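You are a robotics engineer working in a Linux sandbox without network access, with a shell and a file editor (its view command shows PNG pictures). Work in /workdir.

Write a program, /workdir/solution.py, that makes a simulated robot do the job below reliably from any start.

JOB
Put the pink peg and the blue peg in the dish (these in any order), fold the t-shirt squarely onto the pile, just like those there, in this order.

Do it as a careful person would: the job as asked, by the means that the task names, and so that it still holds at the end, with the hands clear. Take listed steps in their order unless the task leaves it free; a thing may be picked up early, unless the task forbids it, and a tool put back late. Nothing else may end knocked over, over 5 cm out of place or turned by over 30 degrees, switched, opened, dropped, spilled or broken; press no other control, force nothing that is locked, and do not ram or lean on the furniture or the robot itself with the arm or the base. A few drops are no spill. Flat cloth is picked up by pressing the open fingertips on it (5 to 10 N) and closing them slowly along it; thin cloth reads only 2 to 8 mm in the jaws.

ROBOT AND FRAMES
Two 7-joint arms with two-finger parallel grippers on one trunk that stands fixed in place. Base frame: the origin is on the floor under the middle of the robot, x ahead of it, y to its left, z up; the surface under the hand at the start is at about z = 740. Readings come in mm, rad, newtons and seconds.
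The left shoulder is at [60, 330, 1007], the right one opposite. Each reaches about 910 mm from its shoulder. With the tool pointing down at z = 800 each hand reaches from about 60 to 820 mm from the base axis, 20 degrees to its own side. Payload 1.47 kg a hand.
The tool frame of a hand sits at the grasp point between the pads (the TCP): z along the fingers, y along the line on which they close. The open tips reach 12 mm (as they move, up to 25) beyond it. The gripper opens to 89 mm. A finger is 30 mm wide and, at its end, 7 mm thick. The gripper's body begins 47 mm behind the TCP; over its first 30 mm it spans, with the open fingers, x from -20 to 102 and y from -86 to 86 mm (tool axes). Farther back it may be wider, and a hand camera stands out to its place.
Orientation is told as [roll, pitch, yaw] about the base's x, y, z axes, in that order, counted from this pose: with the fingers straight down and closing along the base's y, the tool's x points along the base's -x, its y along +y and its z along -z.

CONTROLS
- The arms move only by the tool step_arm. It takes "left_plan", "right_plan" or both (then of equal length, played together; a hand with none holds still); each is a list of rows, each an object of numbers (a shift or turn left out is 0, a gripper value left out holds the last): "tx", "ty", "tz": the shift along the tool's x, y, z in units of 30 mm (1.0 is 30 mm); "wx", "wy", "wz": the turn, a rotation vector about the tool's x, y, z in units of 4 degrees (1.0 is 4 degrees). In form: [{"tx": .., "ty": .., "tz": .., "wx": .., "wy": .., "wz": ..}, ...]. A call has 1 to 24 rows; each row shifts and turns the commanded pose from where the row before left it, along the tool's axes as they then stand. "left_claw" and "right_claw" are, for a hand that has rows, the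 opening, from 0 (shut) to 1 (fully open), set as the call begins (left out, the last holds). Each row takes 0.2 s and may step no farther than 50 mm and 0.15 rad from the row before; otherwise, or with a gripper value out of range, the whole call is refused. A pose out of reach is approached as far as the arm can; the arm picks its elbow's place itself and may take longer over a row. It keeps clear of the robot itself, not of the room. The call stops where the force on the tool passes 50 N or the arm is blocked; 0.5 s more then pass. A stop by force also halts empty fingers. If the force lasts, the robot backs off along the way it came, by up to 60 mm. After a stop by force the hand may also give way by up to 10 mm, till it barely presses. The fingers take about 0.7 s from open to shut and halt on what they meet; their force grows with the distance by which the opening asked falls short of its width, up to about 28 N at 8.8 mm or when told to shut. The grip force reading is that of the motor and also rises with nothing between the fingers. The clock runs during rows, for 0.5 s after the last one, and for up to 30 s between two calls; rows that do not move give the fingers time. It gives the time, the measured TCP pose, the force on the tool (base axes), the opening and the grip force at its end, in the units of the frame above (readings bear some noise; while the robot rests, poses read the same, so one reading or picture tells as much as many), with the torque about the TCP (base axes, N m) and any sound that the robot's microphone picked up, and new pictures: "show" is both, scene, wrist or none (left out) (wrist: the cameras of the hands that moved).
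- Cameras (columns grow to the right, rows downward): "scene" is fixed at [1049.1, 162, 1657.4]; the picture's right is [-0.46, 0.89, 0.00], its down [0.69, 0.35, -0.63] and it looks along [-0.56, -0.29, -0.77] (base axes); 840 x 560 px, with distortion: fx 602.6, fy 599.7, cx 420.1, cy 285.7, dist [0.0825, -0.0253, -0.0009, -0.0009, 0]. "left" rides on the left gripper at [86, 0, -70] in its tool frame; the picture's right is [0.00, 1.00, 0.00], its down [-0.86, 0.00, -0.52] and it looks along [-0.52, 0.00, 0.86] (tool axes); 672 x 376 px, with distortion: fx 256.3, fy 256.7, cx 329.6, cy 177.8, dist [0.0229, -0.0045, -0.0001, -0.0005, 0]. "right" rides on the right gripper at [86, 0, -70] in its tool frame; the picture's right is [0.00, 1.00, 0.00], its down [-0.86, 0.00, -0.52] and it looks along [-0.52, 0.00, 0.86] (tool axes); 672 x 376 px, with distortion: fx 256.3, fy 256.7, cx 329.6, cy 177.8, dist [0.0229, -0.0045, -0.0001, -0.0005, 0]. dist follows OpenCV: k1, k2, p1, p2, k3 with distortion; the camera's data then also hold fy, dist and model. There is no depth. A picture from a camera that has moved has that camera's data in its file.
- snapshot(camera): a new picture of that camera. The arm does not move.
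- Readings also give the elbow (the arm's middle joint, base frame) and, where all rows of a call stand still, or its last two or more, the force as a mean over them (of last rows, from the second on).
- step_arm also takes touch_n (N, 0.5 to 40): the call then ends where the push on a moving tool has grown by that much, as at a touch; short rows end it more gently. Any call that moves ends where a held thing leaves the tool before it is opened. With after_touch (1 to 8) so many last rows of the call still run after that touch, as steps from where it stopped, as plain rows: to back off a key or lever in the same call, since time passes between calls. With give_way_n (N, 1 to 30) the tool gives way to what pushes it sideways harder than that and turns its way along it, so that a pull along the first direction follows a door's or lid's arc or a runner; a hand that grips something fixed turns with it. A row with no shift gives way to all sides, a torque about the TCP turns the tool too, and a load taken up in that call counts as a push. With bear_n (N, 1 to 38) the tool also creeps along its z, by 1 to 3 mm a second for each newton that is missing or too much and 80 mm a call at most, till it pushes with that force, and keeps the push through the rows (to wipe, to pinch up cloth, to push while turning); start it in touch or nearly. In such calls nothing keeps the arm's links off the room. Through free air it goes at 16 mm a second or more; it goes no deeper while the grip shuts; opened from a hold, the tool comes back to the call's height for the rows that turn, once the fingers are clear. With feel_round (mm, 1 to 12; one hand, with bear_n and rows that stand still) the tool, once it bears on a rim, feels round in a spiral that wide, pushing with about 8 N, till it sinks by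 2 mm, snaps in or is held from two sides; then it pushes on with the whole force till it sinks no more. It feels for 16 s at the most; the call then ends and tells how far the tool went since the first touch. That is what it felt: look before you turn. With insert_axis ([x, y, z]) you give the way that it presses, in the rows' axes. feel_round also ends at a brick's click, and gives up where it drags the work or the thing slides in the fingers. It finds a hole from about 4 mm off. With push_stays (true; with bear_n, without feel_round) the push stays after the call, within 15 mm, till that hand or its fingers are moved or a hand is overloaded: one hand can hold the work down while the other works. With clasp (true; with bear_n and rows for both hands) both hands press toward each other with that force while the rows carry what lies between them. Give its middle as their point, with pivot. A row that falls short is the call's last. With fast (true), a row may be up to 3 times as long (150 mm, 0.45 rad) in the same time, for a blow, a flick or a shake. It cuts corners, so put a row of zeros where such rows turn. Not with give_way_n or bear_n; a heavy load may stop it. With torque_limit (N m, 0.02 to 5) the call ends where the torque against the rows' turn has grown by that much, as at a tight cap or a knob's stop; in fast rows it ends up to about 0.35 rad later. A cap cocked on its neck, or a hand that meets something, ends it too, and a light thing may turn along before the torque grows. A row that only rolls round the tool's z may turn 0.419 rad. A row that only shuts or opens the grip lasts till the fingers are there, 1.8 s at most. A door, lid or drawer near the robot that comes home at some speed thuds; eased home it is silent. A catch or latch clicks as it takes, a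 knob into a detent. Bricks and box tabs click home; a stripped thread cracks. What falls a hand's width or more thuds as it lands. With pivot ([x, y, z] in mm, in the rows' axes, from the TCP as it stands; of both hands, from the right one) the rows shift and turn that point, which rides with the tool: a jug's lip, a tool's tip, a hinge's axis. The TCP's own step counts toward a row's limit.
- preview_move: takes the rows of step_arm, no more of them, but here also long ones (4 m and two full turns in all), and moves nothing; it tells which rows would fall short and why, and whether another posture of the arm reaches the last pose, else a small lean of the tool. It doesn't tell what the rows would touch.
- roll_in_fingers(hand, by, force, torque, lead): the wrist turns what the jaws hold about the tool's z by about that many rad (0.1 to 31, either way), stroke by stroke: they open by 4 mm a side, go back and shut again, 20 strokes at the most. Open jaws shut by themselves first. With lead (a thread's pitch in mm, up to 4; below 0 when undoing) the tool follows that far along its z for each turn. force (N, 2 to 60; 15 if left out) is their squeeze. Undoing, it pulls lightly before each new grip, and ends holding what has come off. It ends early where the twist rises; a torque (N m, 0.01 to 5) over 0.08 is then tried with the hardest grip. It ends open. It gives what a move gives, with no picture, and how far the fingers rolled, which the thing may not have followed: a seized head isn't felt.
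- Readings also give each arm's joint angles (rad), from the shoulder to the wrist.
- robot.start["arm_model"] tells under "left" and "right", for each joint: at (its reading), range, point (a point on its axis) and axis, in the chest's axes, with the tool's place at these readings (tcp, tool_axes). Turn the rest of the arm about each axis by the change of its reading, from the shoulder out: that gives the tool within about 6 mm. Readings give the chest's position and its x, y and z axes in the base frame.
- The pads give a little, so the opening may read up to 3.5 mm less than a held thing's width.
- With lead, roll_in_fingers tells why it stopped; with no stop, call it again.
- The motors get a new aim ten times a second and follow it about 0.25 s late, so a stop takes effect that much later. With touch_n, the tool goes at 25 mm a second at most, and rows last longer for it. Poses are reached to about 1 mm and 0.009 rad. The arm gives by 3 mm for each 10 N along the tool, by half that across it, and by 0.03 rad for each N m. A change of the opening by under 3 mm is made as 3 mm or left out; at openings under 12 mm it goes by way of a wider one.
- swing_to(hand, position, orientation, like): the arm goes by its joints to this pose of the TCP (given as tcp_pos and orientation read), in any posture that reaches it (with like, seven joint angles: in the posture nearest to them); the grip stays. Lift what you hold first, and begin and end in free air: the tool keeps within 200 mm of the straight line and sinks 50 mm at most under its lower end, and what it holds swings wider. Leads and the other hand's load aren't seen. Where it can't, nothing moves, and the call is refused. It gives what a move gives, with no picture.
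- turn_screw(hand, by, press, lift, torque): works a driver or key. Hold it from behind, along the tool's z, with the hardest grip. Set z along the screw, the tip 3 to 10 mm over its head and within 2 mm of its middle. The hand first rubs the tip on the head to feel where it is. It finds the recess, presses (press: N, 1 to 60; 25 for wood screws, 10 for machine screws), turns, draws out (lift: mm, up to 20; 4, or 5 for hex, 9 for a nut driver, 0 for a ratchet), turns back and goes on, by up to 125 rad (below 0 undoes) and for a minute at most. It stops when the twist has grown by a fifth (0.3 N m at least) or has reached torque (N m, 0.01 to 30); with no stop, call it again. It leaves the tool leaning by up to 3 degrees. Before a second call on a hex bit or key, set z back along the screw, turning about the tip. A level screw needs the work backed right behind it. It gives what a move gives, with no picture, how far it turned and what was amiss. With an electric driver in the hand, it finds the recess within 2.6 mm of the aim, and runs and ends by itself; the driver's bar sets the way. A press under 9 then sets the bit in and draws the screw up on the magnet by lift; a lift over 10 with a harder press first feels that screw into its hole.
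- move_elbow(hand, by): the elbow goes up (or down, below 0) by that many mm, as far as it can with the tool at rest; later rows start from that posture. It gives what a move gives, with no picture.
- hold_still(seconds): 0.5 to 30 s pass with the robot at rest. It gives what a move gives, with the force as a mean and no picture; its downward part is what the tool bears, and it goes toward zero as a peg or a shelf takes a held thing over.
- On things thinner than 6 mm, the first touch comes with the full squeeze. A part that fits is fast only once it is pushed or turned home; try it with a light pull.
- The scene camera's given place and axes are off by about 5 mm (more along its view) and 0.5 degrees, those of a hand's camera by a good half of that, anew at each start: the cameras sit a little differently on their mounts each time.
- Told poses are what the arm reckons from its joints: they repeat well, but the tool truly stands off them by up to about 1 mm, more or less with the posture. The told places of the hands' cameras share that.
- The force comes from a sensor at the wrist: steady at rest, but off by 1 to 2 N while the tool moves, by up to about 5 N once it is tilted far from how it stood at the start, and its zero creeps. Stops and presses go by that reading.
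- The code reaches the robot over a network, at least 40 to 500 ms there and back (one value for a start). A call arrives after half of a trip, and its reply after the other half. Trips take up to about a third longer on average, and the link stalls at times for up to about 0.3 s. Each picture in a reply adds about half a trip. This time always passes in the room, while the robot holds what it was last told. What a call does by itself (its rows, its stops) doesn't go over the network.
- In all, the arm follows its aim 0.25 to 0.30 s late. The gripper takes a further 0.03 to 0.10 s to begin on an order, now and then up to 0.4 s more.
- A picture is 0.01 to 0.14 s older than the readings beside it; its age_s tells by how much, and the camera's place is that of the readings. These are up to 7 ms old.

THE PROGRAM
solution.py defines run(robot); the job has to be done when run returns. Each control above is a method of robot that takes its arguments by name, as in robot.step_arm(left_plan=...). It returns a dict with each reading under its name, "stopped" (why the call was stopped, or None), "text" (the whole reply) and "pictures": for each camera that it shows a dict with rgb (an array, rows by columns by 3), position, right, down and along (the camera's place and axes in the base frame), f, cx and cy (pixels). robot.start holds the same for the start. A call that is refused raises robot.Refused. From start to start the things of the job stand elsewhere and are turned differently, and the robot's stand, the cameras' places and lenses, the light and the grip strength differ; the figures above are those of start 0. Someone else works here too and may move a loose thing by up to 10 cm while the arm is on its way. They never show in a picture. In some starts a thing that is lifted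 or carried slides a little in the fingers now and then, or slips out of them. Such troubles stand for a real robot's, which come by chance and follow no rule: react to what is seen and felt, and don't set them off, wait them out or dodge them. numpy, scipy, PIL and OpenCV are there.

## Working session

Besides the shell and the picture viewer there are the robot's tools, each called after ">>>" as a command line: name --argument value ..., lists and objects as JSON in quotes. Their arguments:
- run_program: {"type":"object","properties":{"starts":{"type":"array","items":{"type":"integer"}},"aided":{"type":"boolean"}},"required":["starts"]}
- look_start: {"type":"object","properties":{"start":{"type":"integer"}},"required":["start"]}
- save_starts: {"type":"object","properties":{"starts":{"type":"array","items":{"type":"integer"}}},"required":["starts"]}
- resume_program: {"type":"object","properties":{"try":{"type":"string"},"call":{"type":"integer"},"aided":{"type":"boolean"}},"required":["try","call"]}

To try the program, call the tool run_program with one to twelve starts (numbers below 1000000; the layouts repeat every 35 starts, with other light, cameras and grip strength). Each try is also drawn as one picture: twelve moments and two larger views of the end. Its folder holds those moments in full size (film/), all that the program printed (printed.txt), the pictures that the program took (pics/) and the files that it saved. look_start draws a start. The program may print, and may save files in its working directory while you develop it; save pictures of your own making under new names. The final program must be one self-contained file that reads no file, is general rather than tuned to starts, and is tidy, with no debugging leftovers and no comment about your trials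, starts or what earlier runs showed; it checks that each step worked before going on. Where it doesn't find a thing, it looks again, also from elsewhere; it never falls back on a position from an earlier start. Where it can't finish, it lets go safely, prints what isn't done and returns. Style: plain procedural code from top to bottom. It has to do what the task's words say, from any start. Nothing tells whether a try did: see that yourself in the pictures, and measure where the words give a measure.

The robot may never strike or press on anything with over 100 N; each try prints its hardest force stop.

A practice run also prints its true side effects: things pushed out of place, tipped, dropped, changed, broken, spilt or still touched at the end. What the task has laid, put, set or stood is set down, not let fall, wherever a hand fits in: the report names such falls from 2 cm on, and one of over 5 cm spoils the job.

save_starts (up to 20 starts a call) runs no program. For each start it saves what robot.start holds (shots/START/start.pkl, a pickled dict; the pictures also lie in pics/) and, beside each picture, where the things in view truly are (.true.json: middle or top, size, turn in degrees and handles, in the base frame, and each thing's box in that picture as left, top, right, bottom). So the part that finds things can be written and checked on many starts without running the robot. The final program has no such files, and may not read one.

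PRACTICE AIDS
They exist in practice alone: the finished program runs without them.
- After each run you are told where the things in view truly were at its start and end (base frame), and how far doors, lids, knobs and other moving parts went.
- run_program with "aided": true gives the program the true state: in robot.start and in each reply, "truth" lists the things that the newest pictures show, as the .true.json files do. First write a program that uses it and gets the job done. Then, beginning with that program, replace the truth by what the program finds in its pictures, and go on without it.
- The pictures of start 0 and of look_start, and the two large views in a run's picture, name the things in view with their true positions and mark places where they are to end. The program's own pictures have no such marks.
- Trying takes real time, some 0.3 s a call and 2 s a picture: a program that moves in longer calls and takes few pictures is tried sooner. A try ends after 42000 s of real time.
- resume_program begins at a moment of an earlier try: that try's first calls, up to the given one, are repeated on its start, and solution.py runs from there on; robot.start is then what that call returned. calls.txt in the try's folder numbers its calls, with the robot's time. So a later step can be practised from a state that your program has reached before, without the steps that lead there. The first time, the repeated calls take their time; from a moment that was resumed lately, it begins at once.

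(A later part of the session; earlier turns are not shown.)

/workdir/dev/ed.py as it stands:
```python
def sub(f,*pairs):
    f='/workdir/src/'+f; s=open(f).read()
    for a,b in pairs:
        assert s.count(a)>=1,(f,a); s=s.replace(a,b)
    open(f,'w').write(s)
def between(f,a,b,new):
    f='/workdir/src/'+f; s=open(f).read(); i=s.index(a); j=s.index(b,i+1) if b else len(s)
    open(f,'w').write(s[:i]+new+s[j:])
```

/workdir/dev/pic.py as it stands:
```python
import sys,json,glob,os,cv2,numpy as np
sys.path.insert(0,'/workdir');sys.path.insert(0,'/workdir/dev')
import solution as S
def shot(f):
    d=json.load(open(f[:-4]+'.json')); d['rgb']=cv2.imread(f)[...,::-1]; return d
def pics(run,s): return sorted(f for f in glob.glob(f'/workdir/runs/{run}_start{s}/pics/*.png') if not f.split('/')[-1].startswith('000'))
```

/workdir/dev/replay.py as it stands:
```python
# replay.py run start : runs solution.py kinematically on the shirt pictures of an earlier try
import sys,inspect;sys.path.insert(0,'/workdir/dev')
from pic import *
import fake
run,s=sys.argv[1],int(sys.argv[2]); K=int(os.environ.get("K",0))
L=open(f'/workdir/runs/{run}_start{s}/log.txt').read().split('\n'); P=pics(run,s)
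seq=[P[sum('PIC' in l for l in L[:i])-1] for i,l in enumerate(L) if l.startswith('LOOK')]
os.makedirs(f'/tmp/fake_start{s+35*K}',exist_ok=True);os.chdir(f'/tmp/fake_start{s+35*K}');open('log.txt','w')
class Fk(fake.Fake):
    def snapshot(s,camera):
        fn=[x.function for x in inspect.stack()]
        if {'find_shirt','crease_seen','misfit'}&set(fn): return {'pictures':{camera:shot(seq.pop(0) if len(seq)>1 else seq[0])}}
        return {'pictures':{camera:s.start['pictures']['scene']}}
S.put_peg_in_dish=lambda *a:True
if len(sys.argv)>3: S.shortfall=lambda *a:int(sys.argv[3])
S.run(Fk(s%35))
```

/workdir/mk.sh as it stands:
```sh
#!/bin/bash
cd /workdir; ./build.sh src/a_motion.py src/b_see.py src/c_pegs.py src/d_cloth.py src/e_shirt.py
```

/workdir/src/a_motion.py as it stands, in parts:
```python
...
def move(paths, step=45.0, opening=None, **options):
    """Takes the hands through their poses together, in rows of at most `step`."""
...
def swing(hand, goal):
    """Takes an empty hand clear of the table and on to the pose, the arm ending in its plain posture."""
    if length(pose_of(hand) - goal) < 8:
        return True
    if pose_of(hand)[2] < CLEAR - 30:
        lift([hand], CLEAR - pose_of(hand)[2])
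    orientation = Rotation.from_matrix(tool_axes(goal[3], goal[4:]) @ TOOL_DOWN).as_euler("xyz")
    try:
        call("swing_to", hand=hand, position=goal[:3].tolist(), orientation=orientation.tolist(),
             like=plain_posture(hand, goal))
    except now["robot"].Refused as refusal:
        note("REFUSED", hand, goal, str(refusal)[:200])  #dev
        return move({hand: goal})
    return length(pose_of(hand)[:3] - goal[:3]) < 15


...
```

```bash
cd /workdir && cat src/b_see.py src/d_cloth.py
```

```text
# ---------------------------------------------------------------- seeing

CELL = 2.0
CORNER = np.array([150.0, -1000.0])
MAP_SIZE = (450, 1100)


def to_cells(points):
    return (np.asarray(points, float) - CORNER) / CELL


def to_table(cells):
    return np.asarray(cells, float) * CELL + CORNER


def view_pose(hand, xy, height):
    """A pose from which the hand's camera looks straight down on xy, or as nearly so as the arm reaches."""
    place = np.array([max(xy[0] - 65, 290), xy[1]])
    for slant in np.arange(31, 56, 1.0):
        pose = make_pose(hand, [*place, TABLE + height], 0, [slant, 0])
        if overreach(hand, pose) <= 0:
            break
        place = place - 12 * unit(bearing(place - SHOULDER[hand][:2]))
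    return pose


def picture(camera):
    """A new picture, with each pixel's colour relative to the table's: log red/green, log blue/green, log green."""
    shot = dict(call("snapshot", camera=camera)["pictures"][camera])
    now["shot"] = shot  #dev
    return with_tints(shot)


def with_tints(shot):
    logs = np.log(cv2.GaussianBlur(shot["rgb"].astype(np.float32), (0, 0), 0.7) + 6)
    tints = np.dstack([logs[..., 0] - logs[..., 1], logs[..., 2] - logs[..., 1], logs[..., 1]])
    seen = flatten(shot, tints, TABLE)[::4, 20:380:4].reshape(-1, 3)
    seen = seen[np.isfinite(seen[:, 0])]
    wood = np.array([0.15, -0.28, 5.1])
    for spread in (0.22, 0.12, 0.08):
        close = (np.abs(seen - wood) < [spread, spread, 3 * spread]).all(axis=1)
        if close.sum() > 30:
            wood = np.median(seen[close], axis=0)
    shot["tints"] = (tints - wood).astype(np.float32)
    return shot


def flatten(shot, image, z):
    """The image as a map of the level plane at z (columns along x, rows along y); nan where unseen."""
    x, y = np.meshgrid(*[CORNER[k] + CELL * np.arange(MAP_SIZE[k], dtype=np.float32) for k in (0, 1)])
    offset = np.dstack([x, y, np.full_like(x, z)]) - np.float32(shot["position"])
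    u, v, depth = (offset @ np.float32(shot[axis]) for axis in ("right", "down", "along"))
    u, v = u / np.maximum(depth, 1), v / np.maximum(depth, 1)
    square = np.minimum(u * u + v * v, 3)
    k1, k2, p1, p2, k3 = shot.get("dist", [0] * 5)
    radial = 1 + square * (k1 + square * (k2 + square * k3))
    column = shot["cx"] + shot["f"] * (u * radial + 2 * p1 * u * v + p2 * (square + 2 * u * u))
    row = shot["cy"] + shot.get("fy", shot["f"]) * (v * radial + p1 * (square + 2 * v * v) + 2 * p2 * u * v)
    column[square >= 3] = -10
    return cv2.remap(image, column.astype(np.float32), row.astype(np.float32), cv2.INTER_LINEAR,
                     borderValue=(np.nan,) * 3)


def colour_mask(shot, colour, z):
    tints = flatten(shot, shot["tints"], z)
    red, blue, light = tints[..., 0], tints[..., 1], tints[..., 2]
    mask = {"red": (red > 0.24) & (blue > -0.12) & (blue < 0.12 + 0.45 * red),
            "pink": (red > 0.18) & (blue > 0.17 + 0.35 * red),
            "blue": (red < -0.25) & (blue > 0.42) & (blue > 0.15 - 0.6 * red),
            "green": (red < -0.24) & (blue < 0.15 - 0.6 * red) & (light > -1.3),
            "yellow": (blue < -0.27) & (red < 0.14) & (red > -0.2) & (light > -0.8)}[colour]
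    return mask.astype(np.uint8), np.isnan(red)


def patches(shot, colour, z, least):
    """The patches of that colour from `least` mm² on, the largest first."""
    mask, unseen = colour_mask(shot, colour, z)
    mask = cv2.medianBlur(mask, 3)
    mask = cv2.morphologyEx(mask, cv2.MORPH_CLOSE, np.ones((5, 5)))
    unseen = cv2.dilate(unseen.astype(np.uint8), np.ones((5, 5)))
    found = []
    for contour in cv2.findContours(mask, cv2.RETR_EXTERNAL, cv2.CHAIN_APPROX_NONE)[0]:
        area = cv2.contourArea(contour) * CELL ** 2
        if area >= least:
            outline = to_table(contour[:, 0])
            middle, sides, angle = cv2.minAreaRect(outline.astype(np.float32))
            found.append({"outline": outline, "area": area, "middle": np.array(middle),
                          "long": max(sides) + CELL, "short": min(sides) + CELL,
                          "axis": (angle if sides[0] > sides[1] else angle + 90) % 180,
                          "cut": bool(unseen[contour[:, 0, 1], contour[:, 0, 0]].any())})
    return sorted(found, key=lambda patch: -patch["area"])


def distance_inside(patch, xy):
    return cv2.pointPolygonTest(patch["outline"].astype(np.float32), tuple(map(float, xy)), True)


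def see_peg(shot, colour):
    piles = patches(shot, "yellow", TABLE + 20, 8000)
    for patch in patches(shot, colour, TABLE + 16, 500):
        if (70 < patch["long"] < 135 and patch["short"] < 36 and not patch["cut"]
                and all(distance_inside(pile, patch["middle"]) < -40 for pile in piles)):
            return patch
    return None


def see_dish(shot):
    for patch in patches(shot, "green", TABLE + 40, 3500):
        if 125 < patch["long"] < 200 and 70 < patch["short"] < 135 and not patch["cut"]:
            return patch
    return None


def see_pile(shot):
    for patch in patches(shot, "yellow", TABLE + 38, 25000):
        if patch["long"] < 290 and patch["area"] > 0.75 * patch["long"] * patch["short"] and not patch["cut"]:
            return patch
    return None


def look(xy, height=480):
    """A picture of the table about xy, with the other arm out of the way."""
    hand = nearer_hand(xy)
    park(OTHER[hand])
    swing(hand, view_pose(hand, xy, height))
    if opening_of(hand) < FULL_OPENING - 5:
        set_jaws([hand], FULL_OPENING)
    return picture(hand)


def nearer_hand(xy):
    return "left" if xy[1] > 0 else "right"


def search(see, hint):
    """Looks for a thing about `hint` and then over the whole table. Gives what `see` finds, or None."""
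    places = [(480, y) for y in (400, -400, 0, 700, -650)] + [(720, y) for y in (-400, 400, 0)]
    for xy in [hint] + sorted(places, key=lambda place: length(np.subtract(place, hint))):
        found = see(look(xy))
        if found is not None:
            return found
    return see(picture("scene"))


def dump(tag, xy):  #dev
    shot = now["shot"]; now["k"] = now.get("k", 0) + 1; c = int((xy[1] + 1000) / 2); c = min(max(c, 150), 950)  #dev
    im = np.nan_to_num(flatten(shot, shot["rgb"].astype("f4"), 785 if tag[0] == "p" else 745)[c - 150:c + 150, 10:350]).astype("u1")  #dev
    cv2.imwrite("x_%s_%02d.png" % (tag, now["k"]), cv2.flip(cv2.transpose(im), -1)[..., ::-1])  #dev
    t = true("red t-shirt")  #dev
    note("LOOK", tag, now["k"], *([np.array(t["own_corners"]).astype(int), np.array(t["neck"]).astype(int), t["lies_open"], t["top_z"]] if t else []))  #dev
# ---------------------------------------------------------------- handling cloth

def tips_of(hand):
    pose = pose_of(hand)
    return pose[:3] + tool_axes(pose[3], pose[4:])[:, 2] * tip_reach(opening_of(hand))


def holds_cloth(hands):
    return all(opening_of(hand) > 0.8 for hand in hands)


def pinch_pose(hand, xy, floor, heading, opening, toe):
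    """The pose for a pinch, turned from the heading where that spares the hand much leaning."""
    poses = {turn: tips_at(hand, xy, floor, heading + turn, opening, True, toe) for turn in range(-40, 41, 10)}
    strain = lambda pose: max(length(pose[4:]) - 20, 0) + max(overreach(hand, pose), 0)
    return poses[min(poses, key=lambda turn: abs(turn) / 2 + strain(poses[turn]))]


def pinch(grips, opening=44.0, floor=TABLE, thick=15.0, toe=0.0):
    """Pinches the cloth; grips gives each hand's place and heading. True if every hand holds some."""
    lowest = {hand: pinch_pose(hand, xy, floor, heading, opening, toe) for hand, (xy, heading) in grips.items()}
    for hand in BOTH:
        if hand not in grips:
            park(hand)
    if not all(approach(hand, lowest[hand]) for hand in sorted(grips, key=lambda hand: -pose_of(hand)[2])):
        return False
    move({hand: [higher(hand, pose, thick + 45), higher(hand, pose, thick)] for hand, pose in lowest.items()},
         step=35, opening=opening)
    if now["reading"]["stopped"]:
        return False
    for hand, pose in lowest.items():
        feel_down(hand, raised(pose, -6))
    lift(grips, -2)
    set_jaws(grips, 0)
    return holds_cloth(grips)


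def carry(routes, headings=None, toe=0.0, **options):
    """Takes the fingertips through the points (x, y, z) of each hand's route."""
    headings = headings or {hand: pose_of(hand)[3] for hand in routes}
    return move({hand: [tips_at(hand, point[:2], point[2], headings[hand], toe=toe) for point in route]
                 for hand, route in routes.items()}, **options)


def let_go(hands, onward=(0, 0), opening=34.0):
    """Opens, strokes the pinched edge flat along `onward` and rises."""
    set_jaws(hands, opening)
    stroke = np.array([*onward, 3, 0, 0, 0])
    move({hand: [higher(hand, pose_of(hand) + share * stroke, by) for share, by in ((1, 0), (1.3, 40), (1.3, 115))]
          for hand in hands}, step=40)


def gable(hand, goal, rest):
    """The route that turns a pinched edge over and lays it at the goal, `rest` above the table."""
    begin = tips_of(hand)[:2]
    peak = 0.4 * length(goal - begin)
    return np.array([[*(begin + share * (goal - begin)), TABLE + rest + height * peak]
                     for share, height in ((0.1, 0.4), (0.4, 0.95), (0.6, 0.95), (0.88, 0.42), (1, 0))])


# ---------------------------------------------------------------- measuring the shirt

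def place_in(frame, along, across):
    """A frame is an origin and an angle; `along` runs from the collar toward the hem, `across` to the left."""
    return frame[0] + along * unit(frame[1]) + across * unit(frame[1] + 90)


def seen_from(frame, points):
    return (np.asarray(points) - frame[0]) @ np.array([unit(frame[1]), unit(frame[1] + 90)]).T


def side_routes(frame, stations):
    """Routes for both hands from stations (along, half their distance, height)."""
    return {hand: [[*place_in(frame, along, side * half), z] for along, half, z in stations]
            for hand, side in OUTWARD.items()}


def side_headings(frame):
    return {hand: frame[1] + 90 * side for hand, side in OUTWARD.items()}


def spans(points, axis, stations):
    """The outline's least and greatest coordinate on `axis` at each station of the other axis."""
    bands = [points[np.abs(points[:, 1 - axis] - station) < 3, axis] for station in stations]
    return np.array([(band.min(), band.max()) if len(band) else (0, 0) for band in bands])


def side_edge(frame, outline, side, stations):
    """How far out the outline reaches on that side (1 left, -1 right) at each station along the frame."""
    return side * spans(seen_from(frame, outline), 1, stations)[:, max(side, 0)]


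def ends_of(frame, outline):
    """Where the outline begins along the frame, and where the middle part of its other end lies."""
    points = seen_from(frame, outline)
    return points[:, 0].min(), np.median(spans(points, 0, np.linspace(-70, 70, 9))[:, 1])


def shifted(frame, stations, offsets):
    """The frame moved onto the line that best fits the sideways offsets at these stations."""
    slope, offset = stats.theilslopes(offsets, stations, method="joint")[:2]
    return place_in(frame, 0, offset), frame[1] + np.degrees(np.arctan(slope))


def centred(frame, outline, first, last):
    """The frame moved onto the outline's middle line between two stations along it."""
    stations = np.linspace(first, last, 15)
    for _ in range(2):
        frame = shifted(frame, stations, spans(seen_from(frame, outline), 1, stations).mean(axis=1))
    return frame


def outermost(outline, direction):
    return outline[np.argmax(outline @ unit(direction))]


def far_corners(outline):
    """The two points of the outline that lie farthest apart, the left one first."""
    hull = cv2.convexHull(outline.astype(np.float32))[:, 0]
    gaps = np.linalg.norm(hull[:, None] - hull, axis=2)
    ends = hull[list(np.unravel_index(gaps.argmax(), gaps.shape))].astype(float)
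    return ends[np.argsort(-ends @ unit(110))]


def corner_grip(hand, outline, corner, inset):
    """The place just inside a corner of the outline, and a heading as nearly along the corner as the arm allows."""
    near = outline[np.linalg.norm(outline - corner, axis=1) < 35]
    pointing = bearing(corner - near.mean(axis=0))
    xy = corner - inset * unit(pointing)
    arm = bearing(xy - SHOULDER[hand][:2])
    turn = wrap(pointing - arm - 40) + 40
    if reach_to(hand, xy) > 725 and abs(turn) < 90:
        freedom = np.interp(reach_to(hand, xy), [725, 770], [60, 25])
        turn = np.clip(turn, -freedom, freedom)
    return xy, arm + turn


def see_shirt(shot, z=TABLE + 5):
    for patch in patches(shot, "red", z, 15000):
        if not patch["cut"]:
            return patch
    return None


def find_shirt(hint):
    """The shirt's outline, or None."""
    shirt = search(see_shirt, hint)
    dump(now["tag"], hint)  #dev
    return None if shirt is None else shirt["outline"]


def gap_to(box, points):
    """The distance of points from a box-shaped thing (below 0 inside it)."""
    beyond = np.abs(seen_from((box["middle"], box["axis"]), points)) - [box["long"] / 2, box["short"] / 2]
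    return np.linalg.norm(np.maximum(beyond, 0), axis=-1) + np.minimum(beyond.max(axis=-1), 0)


def choose_frame(pile, dish, room, grips):
    """Where work has most room between the other things while both hands reach it.

    `room` lists points (along, across, clearance) and `grips` points (along, across, reach) of the left half.
    """
    room = np.array([(along, side * across, need) for side in (1, -1) for along, across, need in room])
    origins = np.array([(x, y) for x in range(400, 600, 10) for y in range(-400, 700, 10)], float)
    origins = origins[(origins[:, 1] - pile["middle"][1]) * (dish["middle"][1] - pile["middle"][1]) > 0]
    mat = np.mean(list(now["mat"].values()) or [dish["middle"]], axis=0)
    excess = lambda values: (np.maximum(values, 0) ** 2).sum(axis=1)
    choices = []
    for angle in range(-25, 26, 5):
        axes = np.array([unit(angle), unit(angle + 90)])
        spots = origins[:, None] + room[:, :2] @ axes
        cost = 0.1 * angle ** 2 + 0.001 * origins[:, 1] ** 2 + 0.01 * (origins[:, 0] - 450) ** 2
        cost += excess(room[:, 2] + 15 - gap_to(pile, spots)) + excess(room[:, 2] - gap_to(dish, spots))
        cost += 0.02 * excess(80 - np.linalg.norm(spots - mat, axis=2)) + excess(NEAR_LIMIT - spots[..., 0])
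        for hand, side in OUTWARD.items():
            spots = origins[:, None] + (np.array(grips)[:, :2] * [1, side]) @ axes
            reach = np.linalg.norm(spots - SHOULDER[hand][:2], axis=2)
            cost += 0.3 * (excess(reach - np.array(grips)[:, 2]) + excess(200 - reach))
        choices.append((cost.min(), origins[cost.argmin()], angle))
    note("FRAME", *min(choices, key=lambda choice: choice[0]))  #dev
    return min(choices, key=lambda choice: choice[0])[1:]


def choose_frames(pile, dish):
    """The places for laying the shirt down by its sleeves and by its hem."""
    body = [(along, across, 22) for along in range(-100, 151, 50) for across in (30, 95, 160)]
    hands = [(along, 240, 25) for along in (-135, -95, -55)]
    ends = [(-215, 60, 20), (-185, 150, 20), (-95, 235, 40), (-35, 195, 25), (225, 30, 22), (225, 95, 22), (215, 160, 50)]
    return (choose_frame(pile, dish, body + hands + [(150, 160, 45)], [(150, 140, 725), (290, 230, 790), (-100, 230, 725)]),
            choose_frame(pile, dish, body + ends, [(205, 150, 735), (220, 60, 760), (-240, 140, 760)]))
```

```bash
cd /workdir && cat src/e_shirt.py
```

```text
# ---------------------------------------------------------------- spreading the shirt

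def reach_to(hand, xy):
    return length(np.asarray(xy)[:2] - SHOULDER[hand][:2])


def draw_sleeve_over(outline, sleeve, dish):
    """Draws the left sleeve out of the heap, to where the left hand reaches it. Gives the shirt's new place."""
    hand = "left" if reach_to("left", sleeve) < 660 else "right"
    xy, pointing = corner_grip(hand, outline, sleeve, INSET)
    goal = np.array([570, min(max(-30, xy[1] + 230), dish["outline"][:, 1].min() - 110)])
    if pinch({hand: (xy, pointing)}, 36):
        carry({hand: [[*(xy + [0, 30]), TABLE + 100], [max(xy[0], 620), (xy[1] + goal[1]) / 2, TABLE + 110],
                      [*(goal + [10, -60]), TABLE + 50], [*goal, TABLE + 8]]})
    let_go([hand], (0, 15), opening=40)
    return goal - [-40, 160]


def draw_taut(frame, half):
    """Moves the hands apart till the cloth pulls at them. Gives half their distance then."""
    across = np.append(unit(frame[1] + 90), 0)
    tension = lambda: (force_on("right") - force_on("left")) @ across / 2
    slack = tension()
    while holds_cloth(BOTH) and half < 270 and tension() < slack + 1.0:
        stride = 15 if tension() < slack + 0.35 and half < 210 else 7
        move({hand: pose_of(hand) + [*(side * stride * across), 0, 0, 0] for hand, side in OUTWARD.items()})
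        half += stride
    note("HALF", half)  #dev
    return half - 6


def spread_by_sleeves(frame, outline):
    """Hangs the shirt from its sleeves and lays it down toward the robot, so that its hem lies open."""
    sleeves = dict(zip(BOTH, far_corners(outline)))
    note("SLEEVES", *sleeves.values())  #dev
    if pinch({hand: corner_grip(hand, outline, sleeve, INSET + 4 * (hand == "right")) for hand, sleeve in sleeves.items()}, 36):
        frame = place_in(frame, 0, -10), frame[1]
        left, right = (tips_of(hand)[:2] for hand in BOTH)
        half, middle = min(length(left - right) / 2, 185), (left + right) / 2
        legs = [side_routes((middle, bearing(left - right) - 90), [(0, half, TABLE + 170)]),
                side_routes(((middle + place_in(frame, 150, 0)) / 2, frame[1]), [(0, half, TABLE + 400)]),
                side_routes(frame, [(150, 185, TABLE + 410)])]
        carry({hand: [leg[hand][0] for leg in legs] for hand in BOTH}, side_headings(frame))
        half = draw_taut(frame, 185)
        carry(side_routes(frame, [(along, half, TABLE + height)
                                  for along, height in ((290, 370), (240, 290), (-25, 80), (-100, 12))]), side_headings(frame))
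    let_go(BOTH, opening=40)


def see_hem(frame, outline):
    """A frame at the middle of the hem if that lies open at the far end, else None."""
    for turn in (0, 25, -25):
        left, right = (outermost(outline, frame[1] + turn + 45 * side) for side in (1, -1))
        hem = (left + right) / 2, bearing(left - right) - 90
        points = seen_from(hem, outline)
        edge = spans(points, 0, np.linspace(-130, 130, 14))[:, 1]
        widths = np.ptp(spans(points, 1, [-30, -60, -90]), axis=1)
        note("HEM", hem[0], hem[1], length(left - right), np.ptp(edge), widths)  #dev
        if (270 < length(left - right) < 350 and np.ptp(edge) < 30 and (np.abs(widths - 315) < 40).all()
                and points[:, 0].min() < -245):
            return hem
    return None


def spread_by_hem(frame, outline, hem):
    """Hangs the shirt from its hem and lays it down away from the robot."""
    half = np.ptp(spans(seen_from(hem, outline), 1, [-20])) / 2 - 20
    edges = spans(seen_from(hem, outline), 0, [half, -half])[:, 1]
    grips, headings = {}, side_headings(frame)
    for (hand, side), edge in zip(OUTWARD.items(), edges):
        nearest = place_in(frame, -240, side * half) - SHOULDER[hand][:2]
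        if side * (headings[hand] - bearing(nearest)) > 175:
            headings[hand] -= 180 * side
        grips[hand] = place_in(hem, edge - 10, side * half), headings[hand] + hem[1] - frame[1]
    if pinch(grips, 40):
        body = -np.median(spans(seen_from(hem, outline), 0, np.linspace(-70, 70, 9))[:, 0])
        legs = lambda frame, stations: side_routes(frame, [(along, half + 2, TABLE + height) for along, height in stations])
        if body > 340:
            carry(legs(hem, [(-110, 150), (-300, 360), (-380, 450)]))
        else:
            carry(legs(hem, [(-110, 150), (40 - body, body - 35), (10 - body, body), (30 - body, 450)]))
        carry(legs(frame, [(-240, 450), (-228, 405), (140, 45), (200, 10)]), headings)
    let_go(BOTH, 20 * unit(frame[1]))


def flat_frame(frame, outline):
    """The shirt's own frame if it lies spread out, its origin midway between collar and hem; else None."""
    frame = see_hem(frame, outline)
    if frame is None:
        return None
    frame = centred(frame, outline, -220, -25)
    collar, hem = ends_of(frame, outline)
    widths = np.ptp(spans(seen_from(frame, outline), 1, np.linspace(hem - 220, hem - 25, 8)), axis=1)
    note("FLAT", frame[0], frame[1], hem - collar, widths)  #dev
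    if hem - collar < 395 or np.abs(widths - 320).max() > 25:
        return None
    return place_in(frame, (collar + hem) / 2, 0), frame[1]


def collar_is_flat(frame, outline):
    """True if both tips of the collar stand out from the outline."""
    neck = spans(seen_from(frame, outline), 0, np.arange(-60, 61, 6))[:, 0]
    note("NECK", neck[:5].min() - neck[10], neck[-5:].min() - neck[10])  #dev
    return max(neck[:5].min(), neck[-5:].min()) < neck[10] - 4


def spread_shirt(pile, dish):
    """Gives the frame and the outline of the shirt once it lies flat, or None."""
    by_sleeves, by_hem = choose_frames(pile, dish)
    frame, hint = by_hem, (700, pile["middle"][1] - 80)
    now["tag"] = "heap"  #dev
    for attempt in range(7):
        outline = find_shirt(hint)
        if outline is None:
            return None
        flat, hem = flat_frame(frame, outline), see_hem(frame, outline)
        if flat is not None and (collar_is_flat(flat, outline) or attempt >= 4):
            return flat, outline
        if hem is not None:
            frame, hint = by_hem, by_hem[0]
            spread_by_hem(frame, outline, hem)
            now["tag"] = "flat"  #dev
        elif reach_to("left", far_corners(outline)[0]) > 720 or length(np.subtract(*far_corners(outline))) < 290:
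            hint = draw_sleeve_over(outline, far_corners(outline)[0], dish)
            now["tag"] = "drag"  #dev
        else:
            frame, hint = by_sleeves, by_sleeves[0]
            spread_by_sleeves(frame, outline)
            now["tag"] = "F"  #dev
    return None


# ---------------------------------------------------------------- folding

def crease_seen(hand, frame, side):
    """How far out the hand's camera sees the crease beside the chest, or None."""
    cloth = patches(picture(hand), "red", TABLE + 8, 5000)
    dump("held", frame[0])  #dev
    if not cloth:
        return None
    edge = side_edge(frame, np.vstack([part["outline"] for part in cloth]), side, np.arange(-160, -30, 10))
    edge = edge[(edge > 65) & (edge < 135)]
    note("HELD", side, edge.astype(int))  #dev
    return np.median(edge) if len(edge) > 4 else None


def fold_in(frame, side, grip, goal, opening, rest, crease=None):
    """Pinches the shirt's side at `grip` (along, across) and turns it over onto `goal`.

    With `crease`, the hand looks just before it lands and draws on till the crease lies that far out.
    """
    grip, goal = (place_in(frame, along, side * across) for along, across in (grip, goal))
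    inward = -side * unit(frame[1] + 90)
    hand = min(BOTH, key=lambda hand: max(reach_to(hand, grip), reach_to(hand, goal) - 70, 690) - side * OUTWARD[hand])
    done = pinch({hand: (grip, frame[1])}, opening, thick=25)
    if done:
        route = gable(hand, goal, rest)
        if crease:
            carry({hand: route[:-1]}, step=35)
            route, seen = route[-1:], crease_seen(hand, frame, side)
            if seen is not None:
                route[0, :2] += np.clip(2 * (seen - 5 - crease), -10, 45) * inward
        carry({hand: route}, step=35)
        done = holds_cloth([hand])
    let_go([hand], 8 * inward, 30)
    return done


def side_grip(frame, outline, side, alongs, inset, things):
    """The outermost place (along, across) inside that side's edge where the fingers are clear of the things."""
    edge = np.convolve(side_edge(frame, outline, side, alongs), np.ones(5) / 5, "valid")
    places = [(along, out - inset - extra) for along, out in zip(alongs[2:], edge) for extra in range(0, 60, 4)]
    room = lambda place: min(gap_to(thing, place_in(frame, place[0], side * place[1])) for thing in things)
    return np.array(max(places, key=lambda place: place[1] + 3 * min(0, room(place) - 45)))


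def fold_side(frame, outline, side, things):
    """Folds a side onto the back, the sleeve and then the hem's corner. Gives the new frame and outline, or None."""
    collar, hem = ends_of(frame, outline)
    by_sleeve, by_hem = np.arange(collar + 80, collar + 165, 4), np.arange(hem - 90, hem - 8, 4)
    stations, misses = np.linspace(-30, 180, 15), 0
    for _ in range(5):
        inset, opening = (8, 24) if misses == 0 else (12, 36)
        if side_edge(frame, outline, side, by_sleeve).max() > 125:
            grip = side_grip(frame, outline, side, by_sleeve, inset, things)
            goal = grip[0], 2 * (CREASE + 5 - 3 * side) - grip[1] + opening / 2
            done = fold_in(frame, side, grip, goal, opening, 20, CREASE)
            now["tag"] = "side" + "rl"[side > 0] + "2"  #dev
        elif side_edge(frame, outline, side, by_hem).max() > 112:
            grip = side_grip(frame, outline, side, by_hem, inset + 4, things)
            goal = hem - 22, 2 * (HEM_CREASE - 6 * side) - grip[1] + opening / 2
            done = fold_in(frame, side, grip, goal, opening + 10, 11)
            now["tag"] = "side" + "rl"[side > 0] + "3"  #dev
        else:
            return frame, outline
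        misses = 0 if done else misses + 1
        before, outline = outline, find_shirt(frame[0])
        if outline is None:
            break
        moved = side_edge(frame, outline, -side, stations) - side_edge(frame, before, -side, stations)
        frame = shifted(frame, stations, -side * moved)
        note("SIDE", side, now["tag"][-1], done, grip, frame[0], frame[1], *[side_edge(frame, outline, s, np.linspace(-180, 180, 7)).astype(int) for s in (1, -1)], true("red t-shirt").get("top_z"))  #dev
    return None


def turn_hem_over(frame, outline, inset):
    """Turns the hem's half of the strip over toward the collar, its middle onto the chest's middle line."""
    collar, hem = ends_of(frame, outline)
    right, left = np.median(spans(seen_from(frame, outline), 1, [hem - 15, hem - 25, hem - 35]), axis=0)
    half, toe = (np.clip((left - right) / 2 - 22, 58, 65), 0) if V() == 0 else (np.clip(0.3 * (left - right), 42, 60), 13)
    places = [(left + right) / 2 + side * half for side in (1, -1)]
    edges = spans(seen_from(frame, outline), 0, places)[:, 1] - inset
    note("STRIP", frame[0], frame[1], collar, hem, left, right, edges)  #dev
    if pinch({hand: (place_in(frame, edge, across), frame[1] + 90 * OUTWARD[hand])
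              for hand, edge, across in zip(BOTH, edges, places)}, thick=25, toe=toe):
        carry({hand: gable(hand, place_in(frame, 2 * (collar + FOLD_AT) - edge, OUTWARD[hand] * half), 15)
               for hand, edge in zip(BOTH, edges)}, toe=toe, step=35)
    let_go(BOTH, -20 * unit(frame[1]))


def fold_in_half(frame, outline):
    """Folds the strip into a packet. Gives its frame and outline, or None."""
    for inset in (10, 18, 26):
        collar = ends_of(frame, outline)[0]
        frame = centred(frame, outline, collar + 50, collar + FOLD_AT)
        turn_hem_over(frame, outline, inset)
        now["tag"] = "fold"  #dev
        outline = find_shirt(place_in(frame, -80, 0))
        if outline is None:
            return None
        if np.ptp(ends_of(frame, outline)) < 270:
            return frame, outline
    return None


# ---------------------------------------------------------------- onto the pile

def find_pile(hint):
    pile = search(see_pile, hint)
    return pile and (see_pile(look(pile["middle"], 400)) or pile)


def pile_frame(pile):
    """The pile's frame; `along` runs away from the robot, toward the collars."""
    return pile["middle"], wrap(2 * pile["axis"]) / 2


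def laying_routes(frame, size):
    """Routes that lower a hanging packet onto the frame's far end and lay it down toward the robot."""
    return side_routes(frame, [(along - size / 2, GRIP_HALF, PILE_TOP + height) for along, height in
                               ((size + 20, 245), (size + 20, 200), (size - 35, 165), (68, 50), (18, 20))])


def shortfall(frame, size):
    """How far to the left of the frame the packet would have to lie for the left hand to lay it there."""
    for aside in range(0, 200, 5):
        route = laying_routes((place_in(frame, 0, aside), frame[1]), size)["left"]
        if all(overreach("left", tips_at("left", point[:2], point[2], frame[1] + 90)) <= 0 for point in route):
            break
    return aside


def slide_pile(frame, by):
    """Slides the pile that far to the left along the table, with both fingertips against its lowest shirt."""
    side = -np.sign(by)
    heading, lean = frame[1] + 90 * side, -side * 20 * unit(frame[1] + 90)

    def pose(across, height):
        tips = np.array([*place_in(frame, 0, across), TABLE + height])
        return make_pose("right", tips - tool_axes(heading, lean)[:, 2] * tip_reach(FULL_OPENING), heading, lean)

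    touch = side * (PILE_WIDTH / 2 + 10)
    park("left")
    approach("right", pose(touch + 35 * side, 10))
    move({"right": pose(touch + 35 * side, 45)}, opening=FULL_OPENING)
    move({"right": [pose(touch + 35 * side, 10), pose(touch + by, 10)]}, step=8, touch_n=15)
    move({"right": [pose(touch + by + 30 * side, 14), pose(touch + by + 45 * side, 140)]}, step=30)


def lay_on_pile(frame, outline, goal, floor):
    """Lifts the packet by its fold and lays it on the pile toward the robot, its collar up. True if it was held.

    On the table the fold is the packet's far end, on the pile its near end.
    """
    near, far = seen_from(frame, outline)[:, 0].min(), seen_from(frame, outline)[:, 0].max()
    frame = centred(frame, outline, near + 45, far - 35)
    way, points = 1 if floor == TABLE else -1, seen_from(frame, outline)
    edges = spans(points, 0, [GRIP_HALF, -GRIP_HALF])[:, max(way, 0)]
    size = (way * (edges.mean() - points[:, 0])).max() - (0 if floor == TABLE else 16)
    note("PACKET", frame[0], frame[1], size, np.ptp(spans(points, 1, np.linspace(near + 40, far - 15, 5)), axis=1), "PILE", *goal, true("folded yellow t-shirt").get("centre"), true("folded yellow t-shirt").get("yaw"))  #dev
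    done = pinch({hand: (place_in(frame, edge - 12 * way, side * GRIP_HALF), frame[1] + 90 * side)
                  for (hand, side), edge in zip(OUTWARD.items(), edges)}, floor=floor, thick=45, toe=TOE)
    if done:
        routes = laying_routes(goal, size)
        carry(side_routes(frame, [(edges.mean() - 60 * way, GRIP_HALF, floor + 160),
                                  (edges.mean() - 100 * way, GRIP_HALF, PILE_TOP + 260)]), toe=TOE, step=35)
        carry({hand: route[:1] for hand, route in routes.items()}, side_headings(goal), TOE, step=30)
        cv2.imwrite("y_hang.png", call("snapshot", camera="scene")["pictures"]["scene"]["rgb"][..., ::-1])  #dev
        carry({hand: route[1:] for hand, route in routes.items()}, side_headings(goal), TOE, step=30)
    let_go(BOTH, -20 * unit(goal[1]), 44)
    return done


def misfit(frame):
    """The packet's outline on the pile, and by how much its edges (near, far, right, left) stand beyond the pile's."""
    shirt = see_shirt(look(frame[0], 400), PILE_TOP + 10)
    dump("pile", frame[0])  #dev
    if shirt is None:
        return None, np.full(4, np.inf)
    points = seen_from(frame, shirt["outline"])
    sides = spans(points, 1, np.linspace(-80, 60, 8))
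    note("END", points.min(axis=0), points.max(axis=0), *sides.T.astype(int), true("red t-shirt").get("top_z"), true("folded yellow t-shirt").get("centre"), true("folded yellow t-shirt").get("yaw"))  #dev
    ends = np.array([-points[:, 0].min(), points[:, 0].max()]) - PILE_LENGTH / 2
    return shirt["outline"], np.append(ends, np.median(sides, axis=0) * [-1, 1] - PILE_WIDTH / 2)


def put_on_pile(frame, outline, pile):
    """True once the packet is seen lying squarely on the pile."""
    home = pile_frame(pile)
    if shortfall(home, 216) > 5:
        slide_pile(home, shortfall(home, 216) + 10)
    for _ in range(3):
        pile = find_pile(pile["middle"])
        if pile is None:
            return False
        goal = pile_frame(pile)
        now["tag"] = "fold"  #dev
        if lay_on_pile(frame, outline, goal, TABLE):
            break
        outline = find_shirt(place_in(frame, -80, 0))
        if outline is None:
            return False
    outline, beyond = misfit(goal)
    if outline is not None and 17 < max(abs(beyond[0] - beyond[1]), abs(beyond[2] - beyond[3])) / 2 < 50:
        lay_on_pile(goal, outline, goal, PILE_TOP)
        outline, beyond = misfit(goal)
    astray = seen_from(goal, home[0])[1]
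    if astray < -15:
        slide_pile(goal, astray)
        misfit(home)  #dev
    return np.abs(beyond).max() < 25


def fold_shirt_onto_pile():
    """Gives None when done, else the step that failed."""
    dish, pile = search(see_dish, now["dish"]), find_pile((480, -400))
    if pile is None or dish is None:
        return "finding the pile and the dish"
    shirt = spread_shirt(pile, dish)
    if shirt is None:
        return "spreading it"
    for side in (-1, 1):
        shirt = fold_side(*shirt, side, (pile, dish))
        if shirt is None:
            return "folding its sides in"
    shirt = fold_in_half(*shirt)
    if shirt is None:
        return "folding it in half"
    return None if put_on_pile(*shirt, pile) else "laying it squarely on the pile"


def put_pegs_in_dish():
    """Gives the colours of the pegs that are not in the dish."""
    asides = {"pink": 13.5, "blue": -13.5}
    done = {colour: put_peg_in_dish(colour, asides[colour]) for colour in ("pink", "blue", "pink")}
    return [colour for colour in done if not done[colour]]


def run(robot):
    now.update(robot=robot, reading=robot.start, dish=np.array([480.0, 400.0]), mat={})
    now.update(n=0, truth={t["name"]: t for t in robot.start.get("truth") or []})  #dev
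    if W(): globals().update(GRIP_HALF=35.0, TOE=18.0)  #dev
    for colour in put_pegs_in_dish():
        print(f"Not done: the {colour} peg is not in the dish.")
    failed = fold_shirt_onto_pile()
    if failed:
        print(f"Not done: the t-shirt is not folded onto the pile; {failed} failed.")
    for hand in BOTH:
        park(hand)
```

```bash
cd /workdir && grep -H REFUSED runs/01[2-5]_*/log.txt | cut -c1-330; cat dev/widen.py
```

```text
runs/014_start33/log.txt:REFUSED left [286.3, -181.1, 905.0, 71.6, 0.0, 0.0] it found no way there; nothing moved
runs/015_start446/log.txt:REFUSED left [224.8, -56.2, 905.0, 103.1, 0.0, 0.0] it found no way there; nothing moved
import sys,re,ast,glob;sys.path.insert(0,'/workdir/dev')
from pic import *
def tips(points):
    # collar tips at the low-along end
    xs=np.arange(-90,91,2.0); n=S.spans(points,0,xs)[:,0]; n[n==0]=1e3
    best=None
    for i in range(len(xs)):
        for j in range(i+42,min(i+54,len(xs))):
            sc=n[i]+n[j]-0.8*n[(i+j)//2]*2+0.0*abs(xs[i]+xs[j])
            if n[(i+j)//2]<500 and (best is None or sc<best[0]): best=(sc,i,j)
    _,i,j=best
    return np.array([(n[i]+n[j])/2,(xs[i]+xs[j])/2])
for run in sys.argv[1:]:
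  for d in sorted(glob.glob(f'/workdir/runs/{run}_start*')):
    s=int(d.split('start')[-1])
    if run=='015' and s>=490: continue
    L=open(d+'/log.txt').read().split('\n'); P=pics(run,s)
    looks=[(l.split()[1],P[sum('PIC' in l for l in L[:i])-1]) for i,l in enumerate(L) if l.startswith('LOOK')]
    st=[l for l in L if l.startswith('STRIP')]; pk=[l for l in L if l.startswith('PACKET')]
    if not st or not pk: continue
    m=re.match(r'STRIP (\[.*?\]) (\S+)',st[0]); fr=(np.array(ast.literal_eval(m[1])),float(m[2]))
    m=re.search(r'PILE (\[.*?\]) (\S+)',pk[0]); pf=(np.array(ast.literal_eval(m[1])),float(m[2]))
    a=S.see_shirt(S.with_tints(shot([p for t,p in looks if t.startswith('side')][-1])),748)['outline']
    b=S.see_shirt(S.with_tints(shot([p for t,p in looks if t=='pile'][0])),795)['outline']
    A=S.seen_from(fr,a); B=S.seen_from(pf,b)*[-1,1]
    ta,tb=tips(A),tips(B)
    sa=S.spans(A-ta,1,[45,90,140,190,300,400]); sb=S.spans(B-tb,1,[45,90,140,190])
    f=lambda v:' '.join('%3d'%x for x in v)
    print(run,'%3d'%s,'R',f(-sa[:,0]),'->',f(-sb[:,0]),'| L',f(sa[:,1]),'->',f(sb[:,1]),'| collar %4d %4d len %d'%(ta[1],tb[1],np.ptp(B[:,0])))
```

```bash
cd /workdir && PYTHONPATH=dev python - <<'E'
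from ed import *
sub('a_motion.py',("""        return move({hand: goal})
    return length""","""        return False
    return length"""))
E
./mk.sh; cp -r src /tmp/src_v7; K=20 python dev/replay.py 014 24 2>&1 | tail -3
```

```text
built
```

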